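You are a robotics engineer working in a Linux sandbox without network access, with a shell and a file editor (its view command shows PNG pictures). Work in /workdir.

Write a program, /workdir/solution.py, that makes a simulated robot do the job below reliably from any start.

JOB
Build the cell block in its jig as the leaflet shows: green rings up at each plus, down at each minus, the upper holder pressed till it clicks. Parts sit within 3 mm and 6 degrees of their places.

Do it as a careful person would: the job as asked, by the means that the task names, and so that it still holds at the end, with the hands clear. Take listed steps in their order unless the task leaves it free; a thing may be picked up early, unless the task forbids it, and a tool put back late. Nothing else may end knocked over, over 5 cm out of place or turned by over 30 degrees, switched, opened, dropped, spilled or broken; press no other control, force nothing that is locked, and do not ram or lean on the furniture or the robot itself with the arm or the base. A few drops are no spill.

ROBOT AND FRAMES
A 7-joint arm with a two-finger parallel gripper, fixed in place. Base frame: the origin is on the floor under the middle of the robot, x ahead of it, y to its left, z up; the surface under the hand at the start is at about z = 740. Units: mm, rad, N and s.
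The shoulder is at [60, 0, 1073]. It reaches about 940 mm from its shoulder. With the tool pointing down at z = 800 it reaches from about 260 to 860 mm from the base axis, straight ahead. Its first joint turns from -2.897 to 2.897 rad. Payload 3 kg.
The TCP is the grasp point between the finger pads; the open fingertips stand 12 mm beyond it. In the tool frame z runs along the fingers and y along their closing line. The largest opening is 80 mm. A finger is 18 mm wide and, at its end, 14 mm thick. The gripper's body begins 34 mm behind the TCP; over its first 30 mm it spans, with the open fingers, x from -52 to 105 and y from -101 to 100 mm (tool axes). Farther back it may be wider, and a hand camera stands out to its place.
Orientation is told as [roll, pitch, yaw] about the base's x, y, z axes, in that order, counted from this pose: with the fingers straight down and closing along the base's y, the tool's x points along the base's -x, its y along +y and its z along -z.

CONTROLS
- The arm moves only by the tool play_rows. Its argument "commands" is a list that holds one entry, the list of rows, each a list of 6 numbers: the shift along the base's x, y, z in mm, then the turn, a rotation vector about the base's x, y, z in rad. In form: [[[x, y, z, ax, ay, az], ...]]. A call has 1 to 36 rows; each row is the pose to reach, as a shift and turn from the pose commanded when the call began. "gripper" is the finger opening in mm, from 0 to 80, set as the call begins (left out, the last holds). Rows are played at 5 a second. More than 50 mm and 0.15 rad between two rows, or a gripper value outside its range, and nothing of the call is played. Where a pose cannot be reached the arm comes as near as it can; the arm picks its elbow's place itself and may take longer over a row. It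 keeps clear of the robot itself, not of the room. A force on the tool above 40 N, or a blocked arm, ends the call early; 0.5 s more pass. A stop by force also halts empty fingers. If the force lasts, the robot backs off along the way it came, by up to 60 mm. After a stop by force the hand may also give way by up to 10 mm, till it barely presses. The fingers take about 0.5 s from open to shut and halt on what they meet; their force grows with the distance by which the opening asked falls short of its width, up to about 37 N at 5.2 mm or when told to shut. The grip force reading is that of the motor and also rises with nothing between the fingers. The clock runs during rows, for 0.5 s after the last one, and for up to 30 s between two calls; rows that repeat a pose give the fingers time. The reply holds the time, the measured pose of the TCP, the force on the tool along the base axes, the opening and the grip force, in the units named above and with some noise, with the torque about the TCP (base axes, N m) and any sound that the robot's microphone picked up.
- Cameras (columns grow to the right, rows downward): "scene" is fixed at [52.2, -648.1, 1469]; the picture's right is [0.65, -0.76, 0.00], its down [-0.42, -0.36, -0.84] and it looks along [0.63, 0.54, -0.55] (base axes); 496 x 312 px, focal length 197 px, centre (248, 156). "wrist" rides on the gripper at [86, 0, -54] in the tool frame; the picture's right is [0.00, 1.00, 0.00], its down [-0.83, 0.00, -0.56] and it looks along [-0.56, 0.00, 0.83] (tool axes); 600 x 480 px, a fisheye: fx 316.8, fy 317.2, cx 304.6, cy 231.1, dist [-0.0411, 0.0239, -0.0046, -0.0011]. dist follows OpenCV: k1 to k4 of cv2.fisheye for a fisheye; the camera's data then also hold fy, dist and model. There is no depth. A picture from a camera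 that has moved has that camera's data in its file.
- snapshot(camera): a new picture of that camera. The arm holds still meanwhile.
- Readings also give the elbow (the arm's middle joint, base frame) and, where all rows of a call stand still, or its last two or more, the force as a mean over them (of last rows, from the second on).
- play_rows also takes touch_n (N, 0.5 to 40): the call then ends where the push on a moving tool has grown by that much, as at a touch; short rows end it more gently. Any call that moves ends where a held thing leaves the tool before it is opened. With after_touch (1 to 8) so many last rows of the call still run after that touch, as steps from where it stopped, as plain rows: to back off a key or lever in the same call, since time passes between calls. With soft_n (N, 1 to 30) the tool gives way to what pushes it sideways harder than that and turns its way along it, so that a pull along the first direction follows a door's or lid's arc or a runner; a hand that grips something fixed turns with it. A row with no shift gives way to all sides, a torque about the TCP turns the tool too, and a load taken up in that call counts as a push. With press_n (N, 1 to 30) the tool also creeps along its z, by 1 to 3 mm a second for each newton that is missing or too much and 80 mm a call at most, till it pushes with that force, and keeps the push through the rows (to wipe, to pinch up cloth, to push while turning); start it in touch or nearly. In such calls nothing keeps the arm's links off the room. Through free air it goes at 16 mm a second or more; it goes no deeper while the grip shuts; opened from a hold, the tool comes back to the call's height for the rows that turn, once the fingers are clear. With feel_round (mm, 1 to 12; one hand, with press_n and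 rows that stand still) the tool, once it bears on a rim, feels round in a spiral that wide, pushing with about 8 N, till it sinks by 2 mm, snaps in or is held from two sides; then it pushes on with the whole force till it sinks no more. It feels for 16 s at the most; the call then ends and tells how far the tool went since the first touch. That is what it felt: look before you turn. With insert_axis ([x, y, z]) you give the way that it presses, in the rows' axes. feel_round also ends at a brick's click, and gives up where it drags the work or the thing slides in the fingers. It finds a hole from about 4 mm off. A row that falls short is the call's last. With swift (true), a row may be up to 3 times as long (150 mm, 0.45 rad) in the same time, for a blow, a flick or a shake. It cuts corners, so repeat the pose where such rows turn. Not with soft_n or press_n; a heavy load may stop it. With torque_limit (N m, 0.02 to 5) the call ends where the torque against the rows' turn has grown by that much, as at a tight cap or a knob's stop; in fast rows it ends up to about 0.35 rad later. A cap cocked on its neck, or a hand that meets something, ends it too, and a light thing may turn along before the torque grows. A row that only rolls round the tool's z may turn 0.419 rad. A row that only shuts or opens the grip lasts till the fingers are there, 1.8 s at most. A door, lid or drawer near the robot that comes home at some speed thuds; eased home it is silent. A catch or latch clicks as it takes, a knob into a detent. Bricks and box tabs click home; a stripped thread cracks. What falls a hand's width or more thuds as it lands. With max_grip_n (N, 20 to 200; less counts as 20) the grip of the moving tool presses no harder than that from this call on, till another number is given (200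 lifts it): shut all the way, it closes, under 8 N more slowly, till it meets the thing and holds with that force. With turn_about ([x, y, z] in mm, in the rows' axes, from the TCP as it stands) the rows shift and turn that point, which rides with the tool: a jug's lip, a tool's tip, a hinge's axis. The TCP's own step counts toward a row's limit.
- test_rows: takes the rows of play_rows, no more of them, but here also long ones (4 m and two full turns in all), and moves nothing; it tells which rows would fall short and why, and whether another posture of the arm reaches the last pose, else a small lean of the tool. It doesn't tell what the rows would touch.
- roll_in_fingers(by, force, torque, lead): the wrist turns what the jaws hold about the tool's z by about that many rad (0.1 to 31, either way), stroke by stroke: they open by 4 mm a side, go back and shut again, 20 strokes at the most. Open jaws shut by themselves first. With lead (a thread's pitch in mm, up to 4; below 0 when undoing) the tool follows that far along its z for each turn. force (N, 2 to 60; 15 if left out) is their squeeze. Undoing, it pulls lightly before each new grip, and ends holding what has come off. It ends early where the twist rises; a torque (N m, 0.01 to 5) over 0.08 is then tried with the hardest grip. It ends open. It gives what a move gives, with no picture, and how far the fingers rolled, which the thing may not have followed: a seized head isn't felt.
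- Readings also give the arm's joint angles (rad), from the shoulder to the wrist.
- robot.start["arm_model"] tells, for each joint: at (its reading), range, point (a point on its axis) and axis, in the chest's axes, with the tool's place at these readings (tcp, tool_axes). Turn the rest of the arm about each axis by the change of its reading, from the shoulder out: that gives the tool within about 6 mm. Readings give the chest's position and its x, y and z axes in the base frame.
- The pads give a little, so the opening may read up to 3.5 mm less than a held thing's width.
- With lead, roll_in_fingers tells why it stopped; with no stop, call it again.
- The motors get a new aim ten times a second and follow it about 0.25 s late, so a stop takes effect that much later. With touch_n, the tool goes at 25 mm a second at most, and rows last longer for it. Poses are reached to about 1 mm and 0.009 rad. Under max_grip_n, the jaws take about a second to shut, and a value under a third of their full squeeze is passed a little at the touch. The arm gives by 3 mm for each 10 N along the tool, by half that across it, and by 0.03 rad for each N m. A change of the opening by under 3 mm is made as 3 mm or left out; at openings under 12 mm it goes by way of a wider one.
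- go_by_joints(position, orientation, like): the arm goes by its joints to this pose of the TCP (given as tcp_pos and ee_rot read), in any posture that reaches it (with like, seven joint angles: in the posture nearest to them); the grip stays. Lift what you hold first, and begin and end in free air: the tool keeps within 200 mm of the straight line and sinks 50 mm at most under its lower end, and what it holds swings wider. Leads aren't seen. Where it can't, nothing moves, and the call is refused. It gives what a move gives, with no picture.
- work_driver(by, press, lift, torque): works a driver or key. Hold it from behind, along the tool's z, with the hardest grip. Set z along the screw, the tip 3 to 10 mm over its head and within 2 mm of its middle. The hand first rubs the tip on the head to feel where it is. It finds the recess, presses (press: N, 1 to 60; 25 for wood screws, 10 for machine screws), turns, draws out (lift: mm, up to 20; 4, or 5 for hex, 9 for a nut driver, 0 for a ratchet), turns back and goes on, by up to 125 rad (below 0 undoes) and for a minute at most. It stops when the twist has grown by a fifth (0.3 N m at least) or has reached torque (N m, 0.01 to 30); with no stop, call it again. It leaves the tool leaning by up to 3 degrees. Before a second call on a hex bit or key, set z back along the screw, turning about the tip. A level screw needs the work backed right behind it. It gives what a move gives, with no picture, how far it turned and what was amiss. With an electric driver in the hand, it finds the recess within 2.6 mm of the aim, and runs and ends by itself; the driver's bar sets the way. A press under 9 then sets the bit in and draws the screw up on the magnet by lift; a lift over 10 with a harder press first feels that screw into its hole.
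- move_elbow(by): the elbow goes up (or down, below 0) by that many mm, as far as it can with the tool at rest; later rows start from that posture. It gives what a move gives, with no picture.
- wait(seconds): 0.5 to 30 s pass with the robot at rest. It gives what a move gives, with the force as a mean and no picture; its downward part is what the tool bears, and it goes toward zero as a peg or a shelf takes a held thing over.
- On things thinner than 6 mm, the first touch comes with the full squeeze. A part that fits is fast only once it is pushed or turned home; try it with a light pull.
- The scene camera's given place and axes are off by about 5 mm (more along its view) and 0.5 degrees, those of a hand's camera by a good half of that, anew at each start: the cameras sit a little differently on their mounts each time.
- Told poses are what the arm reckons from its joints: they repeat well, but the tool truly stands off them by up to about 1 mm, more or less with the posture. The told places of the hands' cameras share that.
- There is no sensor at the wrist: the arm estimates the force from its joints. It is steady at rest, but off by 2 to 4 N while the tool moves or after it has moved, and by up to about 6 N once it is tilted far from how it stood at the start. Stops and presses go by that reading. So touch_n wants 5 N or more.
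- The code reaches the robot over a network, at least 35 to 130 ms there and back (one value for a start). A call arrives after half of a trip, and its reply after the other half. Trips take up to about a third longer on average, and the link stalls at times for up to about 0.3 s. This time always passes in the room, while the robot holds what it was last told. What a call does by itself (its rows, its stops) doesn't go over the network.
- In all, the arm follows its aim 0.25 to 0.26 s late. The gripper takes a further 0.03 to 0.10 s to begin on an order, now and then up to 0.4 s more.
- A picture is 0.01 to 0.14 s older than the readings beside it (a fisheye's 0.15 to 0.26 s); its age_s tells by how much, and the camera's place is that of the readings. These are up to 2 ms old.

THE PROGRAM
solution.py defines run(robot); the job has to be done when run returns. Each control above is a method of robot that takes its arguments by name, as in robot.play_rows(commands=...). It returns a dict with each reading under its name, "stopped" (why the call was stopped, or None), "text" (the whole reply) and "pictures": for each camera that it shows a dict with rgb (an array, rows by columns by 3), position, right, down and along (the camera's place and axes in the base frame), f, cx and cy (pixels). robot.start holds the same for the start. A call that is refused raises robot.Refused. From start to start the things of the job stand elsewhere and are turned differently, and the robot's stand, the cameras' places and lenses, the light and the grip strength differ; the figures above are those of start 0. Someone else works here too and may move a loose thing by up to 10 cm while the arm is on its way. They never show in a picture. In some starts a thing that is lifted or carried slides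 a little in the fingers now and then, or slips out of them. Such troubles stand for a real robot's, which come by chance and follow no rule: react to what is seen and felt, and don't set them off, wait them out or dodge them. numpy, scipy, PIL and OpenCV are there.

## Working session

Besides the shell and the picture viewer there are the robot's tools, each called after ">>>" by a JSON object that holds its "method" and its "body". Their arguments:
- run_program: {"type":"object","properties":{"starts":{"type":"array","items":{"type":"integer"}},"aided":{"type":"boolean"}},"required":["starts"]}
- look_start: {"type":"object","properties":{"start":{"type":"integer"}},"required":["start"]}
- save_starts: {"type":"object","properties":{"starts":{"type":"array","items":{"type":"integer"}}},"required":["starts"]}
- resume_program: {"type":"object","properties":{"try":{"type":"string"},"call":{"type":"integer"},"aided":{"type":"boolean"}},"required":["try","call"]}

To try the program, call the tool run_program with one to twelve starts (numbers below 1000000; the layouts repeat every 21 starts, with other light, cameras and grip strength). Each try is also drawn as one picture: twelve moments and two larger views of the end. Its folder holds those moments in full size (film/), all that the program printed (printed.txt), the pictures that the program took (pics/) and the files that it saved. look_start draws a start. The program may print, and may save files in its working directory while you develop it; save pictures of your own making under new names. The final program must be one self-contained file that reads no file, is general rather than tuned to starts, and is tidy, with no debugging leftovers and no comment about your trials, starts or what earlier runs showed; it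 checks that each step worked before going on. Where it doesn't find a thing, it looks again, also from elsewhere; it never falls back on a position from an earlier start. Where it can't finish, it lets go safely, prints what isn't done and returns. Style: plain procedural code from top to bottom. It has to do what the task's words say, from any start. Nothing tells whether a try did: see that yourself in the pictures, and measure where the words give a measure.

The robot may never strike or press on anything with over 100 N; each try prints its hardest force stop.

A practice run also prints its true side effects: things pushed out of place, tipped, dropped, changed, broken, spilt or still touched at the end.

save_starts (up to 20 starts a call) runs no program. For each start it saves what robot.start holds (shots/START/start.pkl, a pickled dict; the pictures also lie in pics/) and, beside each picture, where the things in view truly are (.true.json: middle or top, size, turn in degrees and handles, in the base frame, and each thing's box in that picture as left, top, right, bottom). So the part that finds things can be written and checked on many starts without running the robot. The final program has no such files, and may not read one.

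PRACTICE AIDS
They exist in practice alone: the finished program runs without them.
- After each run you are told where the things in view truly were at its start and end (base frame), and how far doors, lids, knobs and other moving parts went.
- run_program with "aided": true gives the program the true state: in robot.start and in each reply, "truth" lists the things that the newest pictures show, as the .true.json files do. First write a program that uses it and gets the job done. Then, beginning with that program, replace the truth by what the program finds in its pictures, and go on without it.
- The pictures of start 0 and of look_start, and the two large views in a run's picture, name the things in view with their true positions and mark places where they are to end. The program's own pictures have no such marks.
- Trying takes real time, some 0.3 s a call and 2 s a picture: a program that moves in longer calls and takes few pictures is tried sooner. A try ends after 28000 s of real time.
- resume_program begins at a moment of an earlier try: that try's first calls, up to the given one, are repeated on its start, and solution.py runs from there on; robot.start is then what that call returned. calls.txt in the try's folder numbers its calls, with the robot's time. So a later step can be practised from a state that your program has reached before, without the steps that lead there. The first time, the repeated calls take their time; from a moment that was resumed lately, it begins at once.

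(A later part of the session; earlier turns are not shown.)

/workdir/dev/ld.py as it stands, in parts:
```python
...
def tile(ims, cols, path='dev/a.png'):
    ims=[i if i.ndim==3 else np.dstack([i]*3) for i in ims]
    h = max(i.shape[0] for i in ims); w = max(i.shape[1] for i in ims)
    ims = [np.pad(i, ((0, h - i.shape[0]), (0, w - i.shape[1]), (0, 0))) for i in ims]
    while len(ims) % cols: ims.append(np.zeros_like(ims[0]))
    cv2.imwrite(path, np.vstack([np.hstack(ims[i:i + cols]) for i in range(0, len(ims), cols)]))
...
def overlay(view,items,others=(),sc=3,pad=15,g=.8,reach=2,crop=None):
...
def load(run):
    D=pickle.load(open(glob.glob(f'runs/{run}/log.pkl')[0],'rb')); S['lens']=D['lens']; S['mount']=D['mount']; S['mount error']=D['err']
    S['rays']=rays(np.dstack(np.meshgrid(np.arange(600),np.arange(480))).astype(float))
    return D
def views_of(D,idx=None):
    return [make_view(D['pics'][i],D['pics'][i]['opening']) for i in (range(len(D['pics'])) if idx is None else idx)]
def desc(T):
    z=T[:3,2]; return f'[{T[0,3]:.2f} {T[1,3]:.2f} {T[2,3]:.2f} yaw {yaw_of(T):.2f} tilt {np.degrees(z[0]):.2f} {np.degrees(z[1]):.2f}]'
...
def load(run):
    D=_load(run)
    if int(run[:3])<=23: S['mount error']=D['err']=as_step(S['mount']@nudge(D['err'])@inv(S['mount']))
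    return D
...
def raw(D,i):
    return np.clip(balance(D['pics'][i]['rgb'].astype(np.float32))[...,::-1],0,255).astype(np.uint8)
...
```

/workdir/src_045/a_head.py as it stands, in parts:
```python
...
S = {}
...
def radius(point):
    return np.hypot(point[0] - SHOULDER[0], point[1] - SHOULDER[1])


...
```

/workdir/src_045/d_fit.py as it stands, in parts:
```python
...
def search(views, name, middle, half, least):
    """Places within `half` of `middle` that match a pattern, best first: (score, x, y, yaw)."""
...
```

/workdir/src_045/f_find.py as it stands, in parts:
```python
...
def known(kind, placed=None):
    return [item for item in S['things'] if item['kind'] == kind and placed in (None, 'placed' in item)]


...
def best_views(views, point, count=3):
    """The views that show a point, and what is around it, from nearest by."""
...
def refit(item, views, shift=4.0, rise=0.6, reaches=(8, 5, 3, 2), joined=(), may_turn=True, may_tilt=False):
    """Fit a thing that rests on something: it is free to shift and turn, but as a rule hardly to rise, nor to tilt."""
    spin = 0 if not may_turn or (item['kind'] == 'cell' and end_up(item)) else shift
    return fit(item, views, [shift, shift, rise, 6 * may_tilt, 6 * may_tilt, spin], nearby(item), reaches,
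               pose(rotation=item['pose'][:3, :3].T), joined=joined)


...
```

View /workdir/runs/045_start75/film.png

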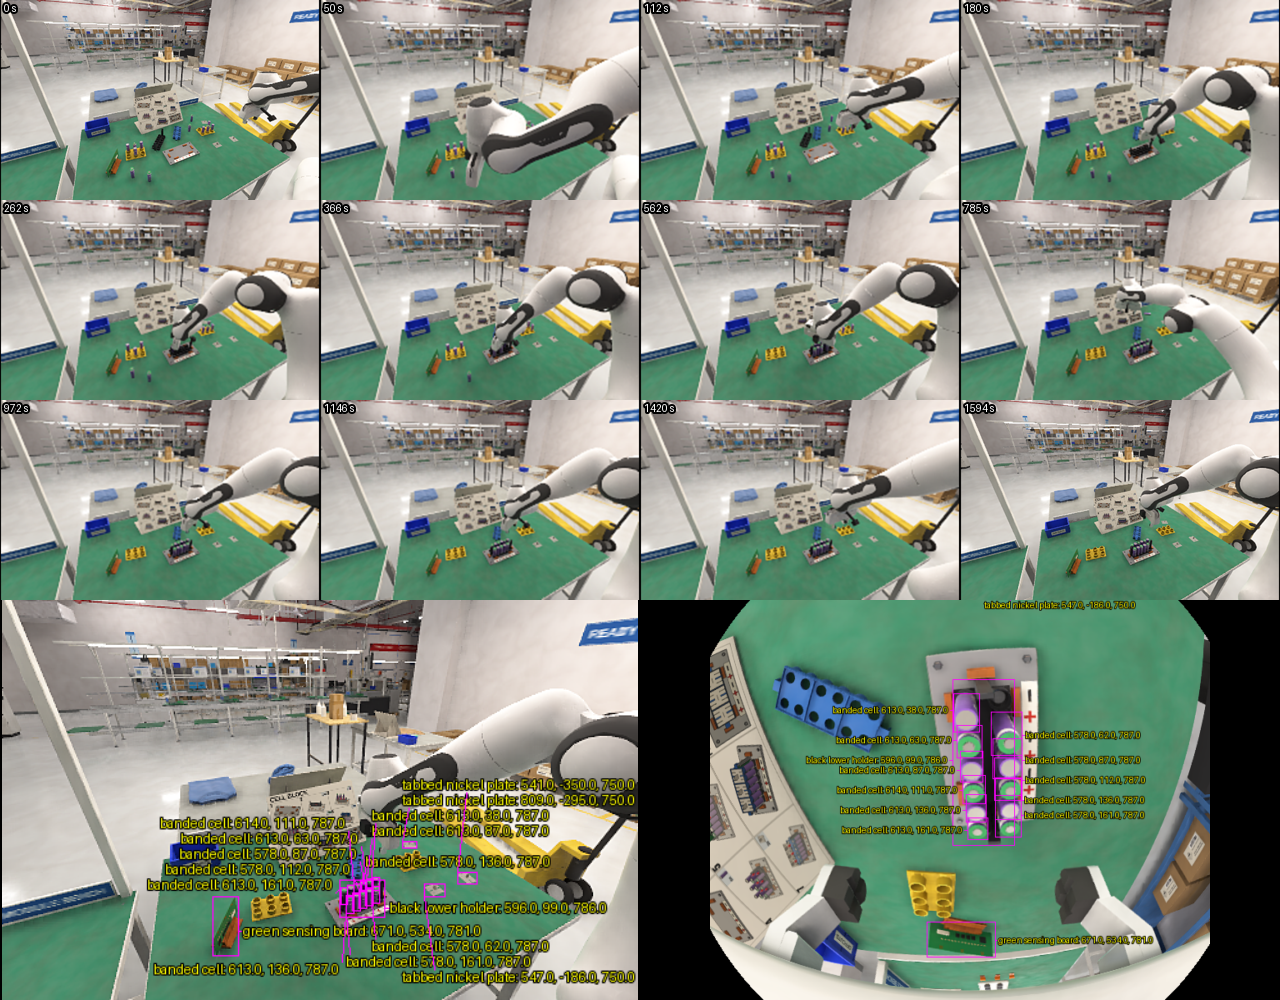

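```bash
cd /workdir && cat dev/ld.py; ls runs/045_start75 | head -30; ls runs/045_start75/film; grep -n "" runs/045_start75/calls.txt | sed -n 330,340p | cut -c1-250
```

```text
import glob, pickle, sys, os
os.chdir('/workdir')
for f in sorted(glob.glob('/workdir/src/*.py')): exec(compile(open(f).read(), f, 'exec'), globals())
PAL={MAT:(60,110,60),PURPLE:(200,0,200),BLUE:(255,80,0),ORANGE:(0,140,255),YELLOW:(0,255,255),RED:(0,0,255),BLACK:(0,0,0),GREY:(200,200,200),PCB:(0,255,0),RING:(200,255,150),HIDDEN:(90,60,60)}
def paint(l):
    o=np.zeros(l.shape+(3,),np.uint8)
    for k,c in PAL.items(): o[l==k]=c
    return o
def tile(ims, cols, path='dev/a.png'):
    ims=[i if i.ndim==3 else np.dstack([i]*3) for i in ims]
    h = max(i.shape[0] for i in ims); w = max(i.shape[1] for i in ims)
    ims = [np.pad(i, ((0, h - i.shape[0]), (0, w - i.shape[1]), (0, 0))) for i in ims]
    while len(ims) % cols: ims.append(np.zeros_like(ims[0]))
    cv2.imwrite(path, np.vstack([np.hstack(ims[i:i + cols]) for i in range(0, len(ims), cols)]))
import time, json
def startpic(s):
    d=pickle.load(open(f'shots/{s}/start.pkl','rb'))
    return d
def toolof(r): return pose(r['tcp_pos'], Rotation.from_euler('xyz', r['ee_rot']).as_matrix() @ FINGERS_DOWN)
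def begin(s):
    d=startpic(s); learn_camera(d['pictures']['wrist'], toolof(d)); return d
TRUTH=pickle.load(open('dev/truth.pkl','rb'))
def overlay(view,items,others=(),sc=3,pad=15,g=.8,reach=2,crop=None):
    O=[outline(view,it,list(items)+list(others)) for it in items]
    uv=np.vstack([o[1] for o in O])
    if not len(uv): return np.zeros((5,5,3),np.uint8)
    x0,y0=np.maximum(uv.min(0)-pad,0).astype(int); x1,y1=np.minimum(uv.max(0)+pad,[600,480]).astype(int)
    if crop: x0,y0,x1,y1=crop
    im=(255*np.clip(view['rgb'][y0:y1,x0:x1,::-1]/255.,0,1)**g).astype(np.uint8)
    im=cv2.resize(im,None,fx=sc,fy=sc,interpolation=cv2.INTER_CUBIC)
    for P,px,n,c in O:
        if not len(P): continue
        out,ok=find_edges(view,px,n,c,reach)
        for (u,v),o,k in zip(px,out,ok):
            cv2.circle(im,(int(((u-x0+.5)*sc-.5)*16),int(((v-y0+.5)*sc-.5)*16)),16,(0,0,255) if k and abs(o)<.6 else (0,255,255) if k else (255,255,0),-1,cv2.LINE_AA,4)
    return im
np.set_printoptions(precision=2,suppress=True,linewidth=170)
def survey_of(s,run='008'):
    begin(s); L,T=pickle.load(open(f'runs/{run}_start{s}/views.pkl','rb'))
    return [make_view(p,p.get('opening',80)) for t,p in L],T
def load(run):
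    D=pickle.load(open(glob.glob(f'runs/{run}/log.pkl')[0],'rb')); S['lens']=D['lens']; S['mount']=D['mount']; S['mount error']=D['err']
    S['rays']=rays(np.dstack(np.meshgrid(np.arange(600),np.arange(480))).astype(float))
    return D
def views_of(D,idx=None):
    return [make_view(D['pics'][i],D['pics'][i]['opening']) for i in (range(len(D['pics'])) if idx is None else idx)]
def desc(T):
    z=T[:3,2]; return f'[{T[0,3]:.2f} {T[1,3]:.2f} {T[2,3]:.2f} yaw {yaw_of(T):.2f} tilt {np.degrees(z[0]):.2f} {np.degrees(z[1]):.2f}]'
def debug(*a): print(*a)
_load=load
def load(run):
    D=_load(run)
    if int(run[:3])<=23: S['mount error']=D['err']=as_step(S['mount']@nudge(D['err'])@inv(S['mount']))
    return D
def recal(D,spread=(0.1,0.05,0.1,.7,.7,.7)):
    V=views_of(D,range(1,6)); j=[t for t in D['things'] if t['kind']=='jig'][0]
    S['mount error']=np.r_[camera_shift(V),0,0,0]
    return fit(thing('jig',flat(*j['pose'][:2,3],748.2,yaw_of(j['pose']))),V,[8,8,.2,.15,.15,3],reaches=(8,5,3,2,2),mount_spread=np.array(spread))
def raw(D,i):
    return np.clip(balance(D['pics'][i]['rgb'].astype(np.float32))[...,::-1],0,255).astype(np.uint8)
def closeup(D,idx,point,half=90,sc=2,n=1):
    V=views_of(D,idx); out=[]
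    for v in best_views(V,np.array(point,float),n):
        u,w=project(move(inv(camera_of(v)),point)).astype(int); im=np.pad(np.clip(v['rgb'][...,::-1],0,255).astype(np.uint8),((half,half),(half,half),(0,0)))
        out.append(cv2.resize(im[w:w+2*half,u:u+2*half],None,fx=sc,fy=sc,interpolation=cv2.INTER_CUBIC))
    return out
def last(D,n=11): return range(len(D['pics'])-n,len(D['pics']))
calls.txt
film
film.png
full.txt
log.pkl
pics
printed.txt
solution.py
state_105.pkl
state_127.pkl
state_148.pkl
state_169.pkl
state_194.pkl
state_216.pkl
state_233.pkl
state_255.pkl
state_273.pkl
state_295.pkl
state_32.pkl
state_325.pkl
state_367.pkl
state_402.pkl
state_435.pkl
state_468.pkl
state_501.pkl
state_536.pkl
state_569.pkl
state_57.pkl
state_602.pkl
state_635.pkl
00_0s.png
01_50s.png
02_112s.png
03_180s.png
04_262s.png
05_366s.png
06_562s.png
07_785s.png
08_972s.png
09_1146s.png
10_1420s.png
11_1594s.png
330:330 637.7 s play_rows
331:331 640.0 s play_rows
332:332 641.6 s play_rows
333:333 643.4 s play_rows
334:334 647.6 s play_rows
335:335 649.2 s play_rows
336:336 650.0 s play_rows
337:337 651.2 s play_rows
338:338 655.4 s play_rows
339:339 655.5 s snapshot
340:340 658.7 s play_rows
```

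```bash
cd /workdir && cat > dev/t90.py <<'E'
exec(open('dev/ld.py').read())
D=load('045_start75')
ims=[raw(D,i) for i in range(77,86)]
tile(ims,3)
E
python dev/t90.py
```

```text
(no output)
```

View /workdir/dev/a.png

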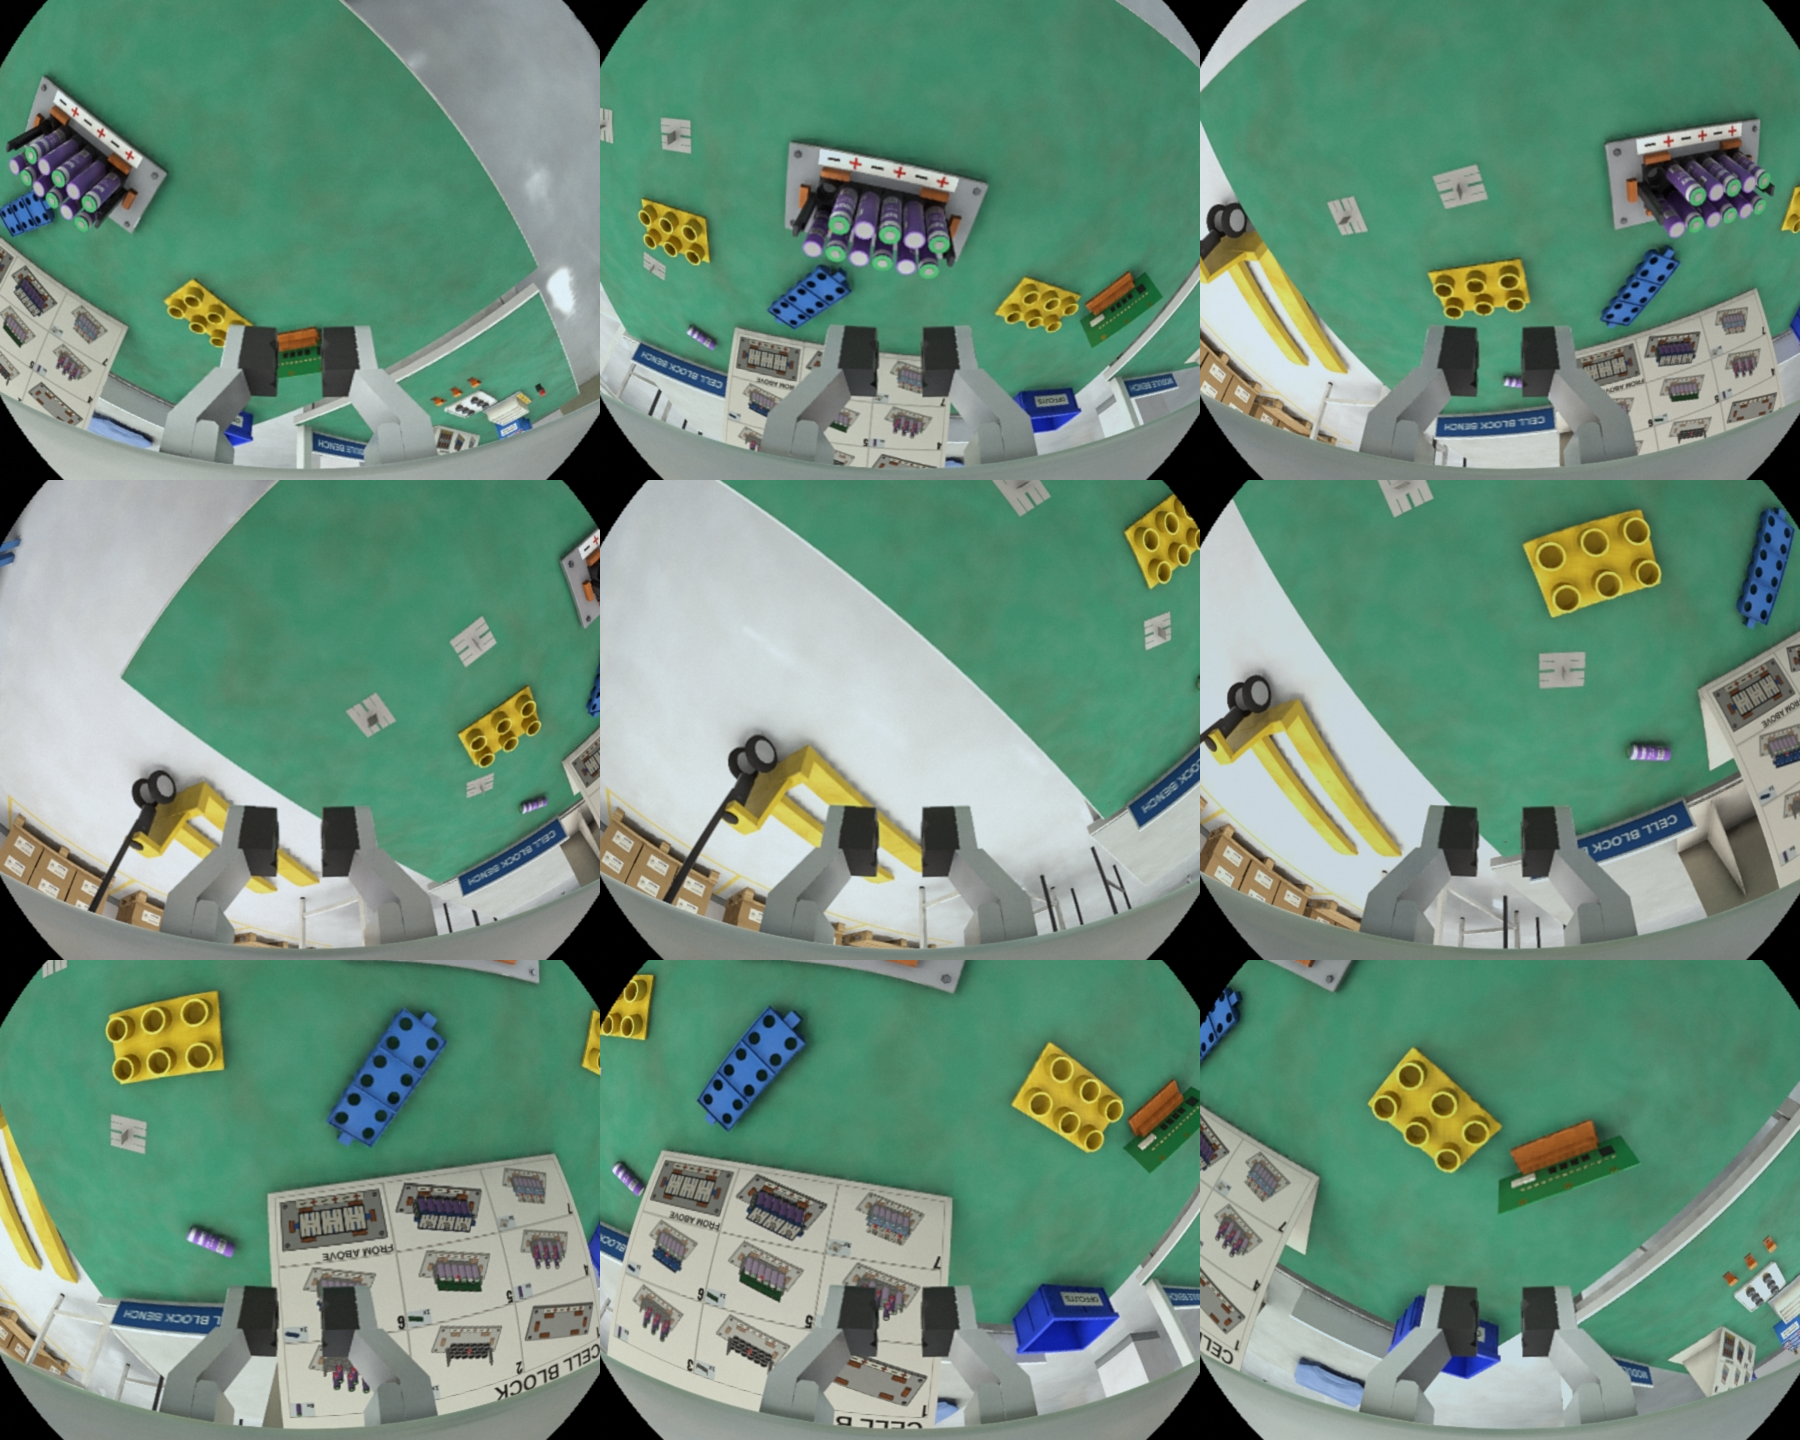

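```bash
cd /workdir && cat > dev/t91.py <<'E'
import re,glob,numpy as np
out=[]
for f in sorted(glob.glob('runs/0[2-4]*_start*/full.txt')):
    L=open(f).read().split('\n')
    for i,l in enumerate(L):
        if 'the cell slipped' in l:
            m=None
            for j in range(i-1,max(i-4,0),-1):
                m=re.search(r'left the tool.*\[([-\d.]+), ([-\d.]+), ([-\d.]+)\]',L[j])
                if m: break
            if not m: continue
            p=np.array(m.groups(),float); q=None
            for j in range(i+1,min(i+8,len(L))):
                if 'STEP' in L[j]: break
                k=re.search(r'stray .*\[([-\d.]+) ([-\d.]+) ([-\d.]+) yaw.*\] \[(.*)\]',L[j])
                if k and max(map(float,k.group(4).split(',')))>.42: q=np.array(k.groups()[:3],float); break
            print(f[5:17],p,q,None if q is None else round(np.linalg.norm((q-p)[:2])))
E
python dev/t91.py | cut -c1-100
```

```text
023_start11/ [719.8 494.  840.9] None None
023_start14/ [613.7  27.5 920.1] None None
023_start14/ [ 678.  -105.   842.9] None None
023_start18/ [828.9 405.1 835.3] None None
023_start5/f [ 807.6 -168.2  915.2] None None
023_start5/f [596.5 365.2 919.8] None None
023_start9/f [ 870.1 -182.3  826.5] None None
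026_start21/ [ 723.8 -147.4  920.3] None None
026_start21/ [571.3 314.6 919.4] None None
026_start22/ [511.  343.7 782.4] None None
026_start22/ [630.4 151.7 919.9] None None
026_start22/ [441.6 379.3 919.9] None None
026_start27/ [499.8 389.2 782.3] None None
031_start42/ [633.8 310.8 920.4] None None
031_start42/ [572.7 314.7 827.4] None None
031_start42/ [504.2 390.4 919.7] None None
031_start43/ [592.4 189.7 919.7] None None
031_start43/ [475.3 353.7 919.8] None None
031_start43/ [555.7  83.1 920.2] None None
031_start46/ [610.1 220.9 919.7] None None
031_start47/ [625.1 323.3 919.8] None None
031_start47/ [460.2 391.9 827.4] None None
031_start47/ [ 699.4 -128.   920.2] None None
031_start47/ [594.8 -21.8 920.7] None None
031_start53/ [787.2 -90.3 920.2] None None
032_start54/ [762.4 -88.1 826.7] None None
032_start55/ [453.1 344.5 920.5] None None
032_start55/ [691.5 377.  918.5] None None
032_start57/ [ 437.5 -370.7  920.2] None None
032_start57/ [645.4  24.1 886.8] None None
032_start57/ [ 586.2 -204.3  920.5] None None
032_start59/ [369.9 459.6 821.3] None None
032_start59/ [387.5 515.6 920. ] None None
032_start59/ [428.8 411.4 920.6] None None
032_start64/ [751.4 -96.8 920.3] None None
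032_start64/ [633.1 171.8 920.7] None NoneTraceback (most recent call last):
  File "/workdir/dev/t91.py", line 16, in <module>
    if k and max(map(float,k.group(4).split(',')))>.42: q=np.array(k.groups()[:3],float); break
             ~~~^^^^^^^^^^^^^^^^^^^^^^^^^^^^^^^^^^
ValueError: could not convert string to float: '(np.float64(0.53)'
```

```bash
cd /workdir && awk '/STEP nickel plate 1/{f=1} /STEP nickel plate 2/{f=0} f' runs/045_start82/full.txt | cut -c1-150 | grep -v -E "\] (base|settled) " | head -60; echo ----; awk '/STEP nickel plate 3/{f=1} f' runs/045_start87/full.txt | cut -c1-150 | grep -v -E "\] (base|settled|grip) "| head -40
```

```text
[398 p83] STEP nickel plate 1
[400 p84] PART plate [857.68 -76.3  740.34] [-1.21 -0.15 -7.  ] [-0.    0.   15.58]
[402 p85] locate plate [0.67 0.81 0.45] 0.96
[404 p86] locate plate [ 0.44  0.37 -0.75] 0.94
[404 p86] locate plate [-0.14 -0.12  0.15] 0.93
[409 p86] pick plate [-0.01  0.35  0.17  0.25 -0.22  0.16] width 1.0 31.5
[412 p87] grip [-0.17 -0.09 -1.11  0.07 -3.5   0.03] [0.81, 0.83, 0.77, -0.12, -0.12, -0.12, -0.12, 0.77, 0.77, 0.77, 0.73]
[418 p87] down [-0.19 -0.13 -3.13  0.08  0.23  0.09] [1.1, -0.3, 2.1]
[420 p88] grip [ 0.04 -0.05  0.    0.   -0.02  0.09] [0.89, 0.83, 0.77, 0.77, -0.12, -0.12, -0.12, 0.77, 0.77, 0.72, 0.73]
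[424 p88] down [-0.33 -0.16 -2.89  0.08  0.21  0.19] [0.6, -0.7, 1.1]
[426 p89] grip [-0.02  0.04 -0.    0.01  0.    0.02] [0.89, 0.83, 0.77, 0.77, -0.12, -0.12, -0.12, 0.77, 0.77, 0.77, 0.77]
[429 p89] down [-0.04 -0.84 -2.86  0.21  0.38  0.17] [-0.2, -0.1, 3.4]
[431 p90] grip [-0.04 -0.03 -0.    0.05  0.04  0.12] [0.89, 0.83, 0.77, 0.77, -0.12, -0.12, -0.12, 0.77, 0.77, 0.77, 0.73]
[434 p90] down [-0.53 -0.26 -2.15  0.12 -0.04 -0.06] [0.9, -0.2, 1.3]
[436 p91] grip [-0.13  0.   -0.   -0.01  0.1  -0.1 ] [0.84, 0.78, 0.72, 0.72, -0.12, -0.12, -0.12, 0.72, 0.72, 0.72, 0.72]
[441 p91] down [-0.09  0.01 -2.55  0.24 -0.17  0.16] [-0.7, 0.0, 3.2]
[443 p92] grip [ 0.02 -0.05 -0.   -0.08  0.02  0.1 ] [0.89, 0.83, 0.77, 0.77, -0.12, -0.12, -0.12, 0.77, 0.77, 0.77, 0.77]
[450 p92] down [-0.21 -0.24 -3.16  0.01 -0.03 -0.21] [0.4, 0.6, 1.5]
[452 p93] grip [-0.04  0.04  0.    0.16  0.05  0.02] [0.79, 0.73, 0.67, 0.67, -0.12, -0.12, -0.12, 0.67, 0.67, 0.67, 0.67]
[455 p93] down [-0.09 -0.87 -2.36  0.34 -0.27 -0.09] [1.6, 0.1, 7.1]
[457 p94] grip [ 0.01 -0.01 -0.    0.03  0.05 -0.02] [0.84, 0.78, 0.72, 0.72, -0.12, -0.12, -0.12, 0.72, 0.72, 0.72, 0.72]
[460 p94] down [-0.43 -0.02 -3.05  0.2   0.07 -0.19] [1.0, -0.3, 0.6]
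[462 p95] grip [-0.08  0.08  0.    0.1   0.03  0.05] [0.84, 0.78, 0.72, 0.72, -0.12, -0.12, -0.12, 0.72, 0.72, 0.72, 0.72]
[469 p95] down [ 0.37  0.04 -3.31  0.2   0.1   0.07] [2.0, 0.8, 1.1]
[471 p96] grip [ 0.01 -0.03 -0.    0.03  0.12 -0.03] [0.89, 0.83, 0.77, 0.77, -0.12, -0.12, -0.12, 0.77, 0.77, 0.77, 0.77]
[478 p96] down [-0.5  -0.48 -3.01  0.11 -0.41  0.07] [0.3, 0.3, 1.1]
nickel plate 1: the plate would not go in
[485 p96] landed [-0.02 -0.3  -2.73  0.11 -0.01 -0.  ] [0.6, 0.5, 1.0]
[506 p105] CHECKPOINT stock
[506 p105] STEP nickel plate 1
[508 p106] PART plate [ 618.97 -410.14  740.7 ] [-37.89   0.     0.  ] [ 0. -0. 15.]
[510 p107] locate plate [1.03 0.29 0.02] 0.96
[512 p108] locate plate [0. 0. 0.] 0.0
nickel plate 1: the plate is not where it was
[533 p117] CHECKPOINT stock
[533 p117] STEP nickel plate 1
[535 p118] PART plate [ 563.45 -402.39  739.89] [-39.16   0.     0.  ] [ 0. -0. 15.]
[537 p119] locate plate [ 1.3  -0.28  1.16] 0.92
[539 p120] locate plate [-0.22 -0.   -0.41] 0.96
[539 p120] locate plate [ 0.16 -0.05 -0.12] 0.94
[546 p120] pick plate [ 0.43  0.07  0.02  0.23 -0.17 -0.17] width 1.0 32.2
[549 p121] grip [ 0.71 -0.08  0.   -0.04 -0.31 -0.14] [1.0, 0.94, 0.88, 0.88, -0.12, -0.12, -0.12, 0.88, 0.88, 0.88, 0.88]
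[556 p121] down [-0.11 -0.04 -0.52  0.08 -0.02 -0.39] [0.5, 0.4, 4.2]
[560 p122] placed [0. 0. 0.] [ 0.  0. -0.] 0.0
[568 p126] placed [-0.04 -0.33  1.09] [0.   0.   0.35] 0.82
[568 p126] CHECKPOINT 
----
[462 p103] STEP nickel plate 3
[464 p104] nearer plate [ 783.84 -483.24  738.2 ] [122.2  -31.31 -19.72] [0. 0. 0.] [ 533.62 -298.81  740.  ]
[466 p105] locate plate [-0.31  0.63  2.07] 0.94
[468 p106] locate plate [0.18 0.16 0.56] 0.85
[468 p106] locate plate [-0.12 -0.04 -0.18] 0.9
[473 p106] pick plate [ 0.42 -0.45  0.12 -0.02 -0.1   0.25] width 13.3 42.2
[481 p106] landed [ 0.28 -0.19 -0.86  0.11 -0.11  0.  ] [0.9, 1.0, 2.1]
[483 p106] PART plate [ 533.62 -298.81  740.  ] [-90.   0.   0.] [-0.  0. 15.]
[485 p107] locate plate [-0.71  1.07  0.55] 0.9
[487 p108] locate plate [-0.95 -0.34 -0.15] 0.96
[487 p108] locate plate [0.14 0.33 0.42] 0.77
[490 p108] pick plate [-0.14  0.1  -0.07 -0.11  0.   -0.13] width 0.7 42.3
[501 p109] down [ 0.12 -0.23 -3.41 -0.02  0.08 -0.22] [-0.6, -1.6, 3.3]
[510 p110] down [ 0.73 -0.35 -3.36  0.06 -0.15  0.01] [-1.3, -0.6, 2.9]
[515 p111] down [ 0.18 -0.36 -3.77 -0.06 -0.   -0.01] [-0.3, -0.3, 3.3]
[521 p112] down [ 0.12  0.46 -3.47  0.04  0.03  0.12] [0.0, -0.9, 2.4]
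[530 p113] down [ 0.77  0.47 -3.43  0.01  0.04 -0.09] [-1.4, -0.3, 3.2]
[539 p114] down [-0.21  0.03 -3.87  0.02  0.09 -0.22] [-0.6, -0.6, 3.5]
[548 p115] down [ 0.85 -0.41 -3.23  0.11 -0.22  0.27] [-1.0, -1.7, 3.0]
[557 p116] down [ 0.78  0.06 -3.31 -0.26 -0.28 -0.23] [-0.8, -0.2, 3.4]
[564 p117] down [ 0.78 -0.01 -5.11 -0.29  0.24 -0.21] [-2.1, -3.3, 3.1]
[573 p118] down [ 0.91 -0.26 -3.2  -0.16  0.02  0.05] [-0.5, 0.1, 3.5]
nickel plate 3: the plate would not go in
[579 p118] landed [-0.55 -0.13 -3.18  0.04 -0.67 -0.28] [-0.8, 0.1, 2.7]
[600 p127] CHECKPOINT stock
[600 p127] STEP nickel plate 3
[602 p128] PART plate [ 533.52 -297.57  739.65] [-0.1  0.   0. ] [-0.  0. 15.]
[604 p129] locate plate [ 0.65 -1.23  1.11] 0.9
[606 p130] locate plate [ 0.26 -0.12 -0.59] 0.96
[606 p130] locate plate [-0.19  0.05  0.26] 0.94
[610 p130] pick plate [-0.06  0.26  0.13  0.06  0.11  0.02] width 0.7 42.4
[620 p131] down [ 0.09  0.2  -0.71 -0.03 -0.08 -0.13] [-1.8, -1.6, 4.2]
[624 p132] placed [-0.62  1.04  1.  ] [0.   0.   0.18] 0.94
The cell block is built.
[627 p132] END 1153.6
```

```bash
cd /workdir && cat > dev/t91.py <<'E'
import re,glob,pickle,zlib,numpy as np
np.set_printoptions(precision=0,suppress=True)
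out=[]
for r in sorted(glob.glob('runs/0[2-4]*_start*')):
    try: L=open(r+'/full.txt').read().split('\n')
    except: continue
    for i,l in enumerate(L):
        if 'the cell slipped' in l:
            m=None
            for j in range(i-1,max(i-4,0),-1):
                m=re.search(r'\[(\d+) p.*left the tool.*\[([-\d.]+), ([-\d.]+), ([-\d.]+)\]',L[j])
                if m: break
            if not m: continue
            c=int(m.group(1)); p=np.array(m.groups()[1:],float)
            N=sorted(int(re.findall(r'(\d+)\.pkl',f)[0]) for f in glob.glob(r+'/state_*.pkl'))
            try:
                a,b=[pickle.loads(zlib.decompress(open(f'{r}/state_{n}.pkl','rb').read()))['things'] for n in (max(n for n in N if n<c),min(n for n in N if n>c))]
            except Exception as e: continue
            A=[t['pose'][:3,3] for t in a if t['kind']=='cell']
            new=[t['pose'] for t in b if t['kind']=='cell' and min(np.linalg.norm(t['pose'][:3,3]-q) for q in A)>8]
            d=[int(np.linalg.norm((T[:3,3]-p)[:2])) for T in new]
            out.append((int(p[2]),min(d) if d else -1))
hi=sorted(d for z,d in out if z>880); lo=sorted(d for z,d in out if z<=880)
print(len(hi),hi); print(len(lo),lo)
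E
python dev/t91.py
```

```text
37 [-1, -1, -1, 16, 28, 30, 35, 41, 45, 51, 51, 59, 59, 59, 70, 71, 80, 85, 89, 90, 95, 96, 105, 108, 109, 112, 115, 117, 121, 126, 134, 164, 165, 176, 205, 248, 298]
18 [-1, -1, -1, -1, -1, -1, -1, -1, -1, -1, -1, -1, -1, 1, 9, 23, 43, 58]
```

```bash
cd /workdir && cat dev/ed.py dev/m_one.py dev/fn.sh; cat > dev/t92.py <<'E'
exec(open('dev/ld.py').read())
import zlib
D=load('045_start79')
st=pickle.loads(zlib.decompress(open('runs/045_start79/state_510.pkl','rb').read()))
for t in st['things']:
    if t['kind']!='cell': print(t['kind'],desc(t['pose']),round(radius(t['pose'][:3,3])),'placed' in t)
V=views_of(D,range(101,110)); S['things']=st['things']
ims=[]
for c in known('caddy'):
    B=best_views(V,c['pose'][:3,3],2)
    print(refit(c,B)[1])
    ims+=[overlay(v,[c],sc=3) for v in B]
tile(ims,2)
E
python dev/t92.py
```

```text
def sub(p, a, b, count=1):
    p='/workdir/src/'+p; s=open(p).read(); assert a in s, (p,a); open(p,'w').write(s.replace(a,b,count))
def cut(p, a, b, new=''):
    p='/workdir/src/'+p; s=open(p).read(); i=s.index(a); j=s.index(b,i) if b else len(s); open(p,'w').write(s[:i]+new+s[j:])
A,B,C,Dd,Ee,F,G,H,I='a_head.py b_pics.py c_models.py d_fit.py e_arm.py f_find.py g_plan.py h_hand.py i_job.py'.split()
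_run, _prepare = run, prepare
def prepare(robot):
    if RESUME:
        restore(robot); S.setdefault('heard',set()); S.setdefault('tried',[]); return S['steps']
    return _prepare(Proxy(robot))
def run(robot):
    import sys, io
    out=sys.stdout; log=open('full.txt','w')
    class Tee:
        def write(s,t):
            log.write(t); log.flush()
        def flush(s): pass
    sys.stdout=Tee()
    try: _run(robot); debug('END', S['reading']['t'])
    finally:
        sys.stdout=out; dump()
        lines=open('full.txt').read().split('\n')
        print('\n'.join(l[:150] for l in lines if l and not l.startswith(('[','chest','stopped in')))[-500:])
NSTEPS=1
_prep1=prepare
def prepare(robot):
    return _prep1(robot)[:NSTEPS]
mkat () 
{ 
    ( echo "SPOTS=$1";
    cat dev/at.py dev/main.py;
    echo "NSTEPS=$2";
    tail -3 dev/m_one.py ) > dev/m_at.py;
    python dev/mk.py dev/m_at.py $3 $4
}
jig [596.04 100.30 748.68 yaw -90.12 tilt -0.00 -0.00] 545 True
upper holder [597.47 99.82 812.79 yaw -89.72 tilt 0.00 0.00] 547 True
lower holder [596.26 100.10 750.19 yaw -90.13 tilt 0.00 0.00] 546 True
plate [597.32 148.99 824.49 yaw 90.26 tilt 0.00 0.00] 558 True
plate [597.36 100.27 824.49 yaw 90.31 tilt 0.00 0.00] 547 True
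board [596.34 99.61 752.19 yaw 89.85 tilt 0.00 0.00] 546 True
leaflet [869.15 160.12 740.00 yaw -93.00 tilt 28.61 -1.50] 825 False
caddy [686.64 -217.08 741.31 yaw 92.27 tilt 0.00 0.00] 663 False
caddy [709.87 383.69 739.03 yaw 97.91 tilt 0.00 0.00] 755 False
plate [954.04 -322.47 739.96 yaw 81.56 tilt 0.00 0.00] 950 False
stand [718.58 526.55 740.86 yaw 3.08 tilt 0.00 0.00] 843 False
0.8869565217391304
0.8761061946902655
```

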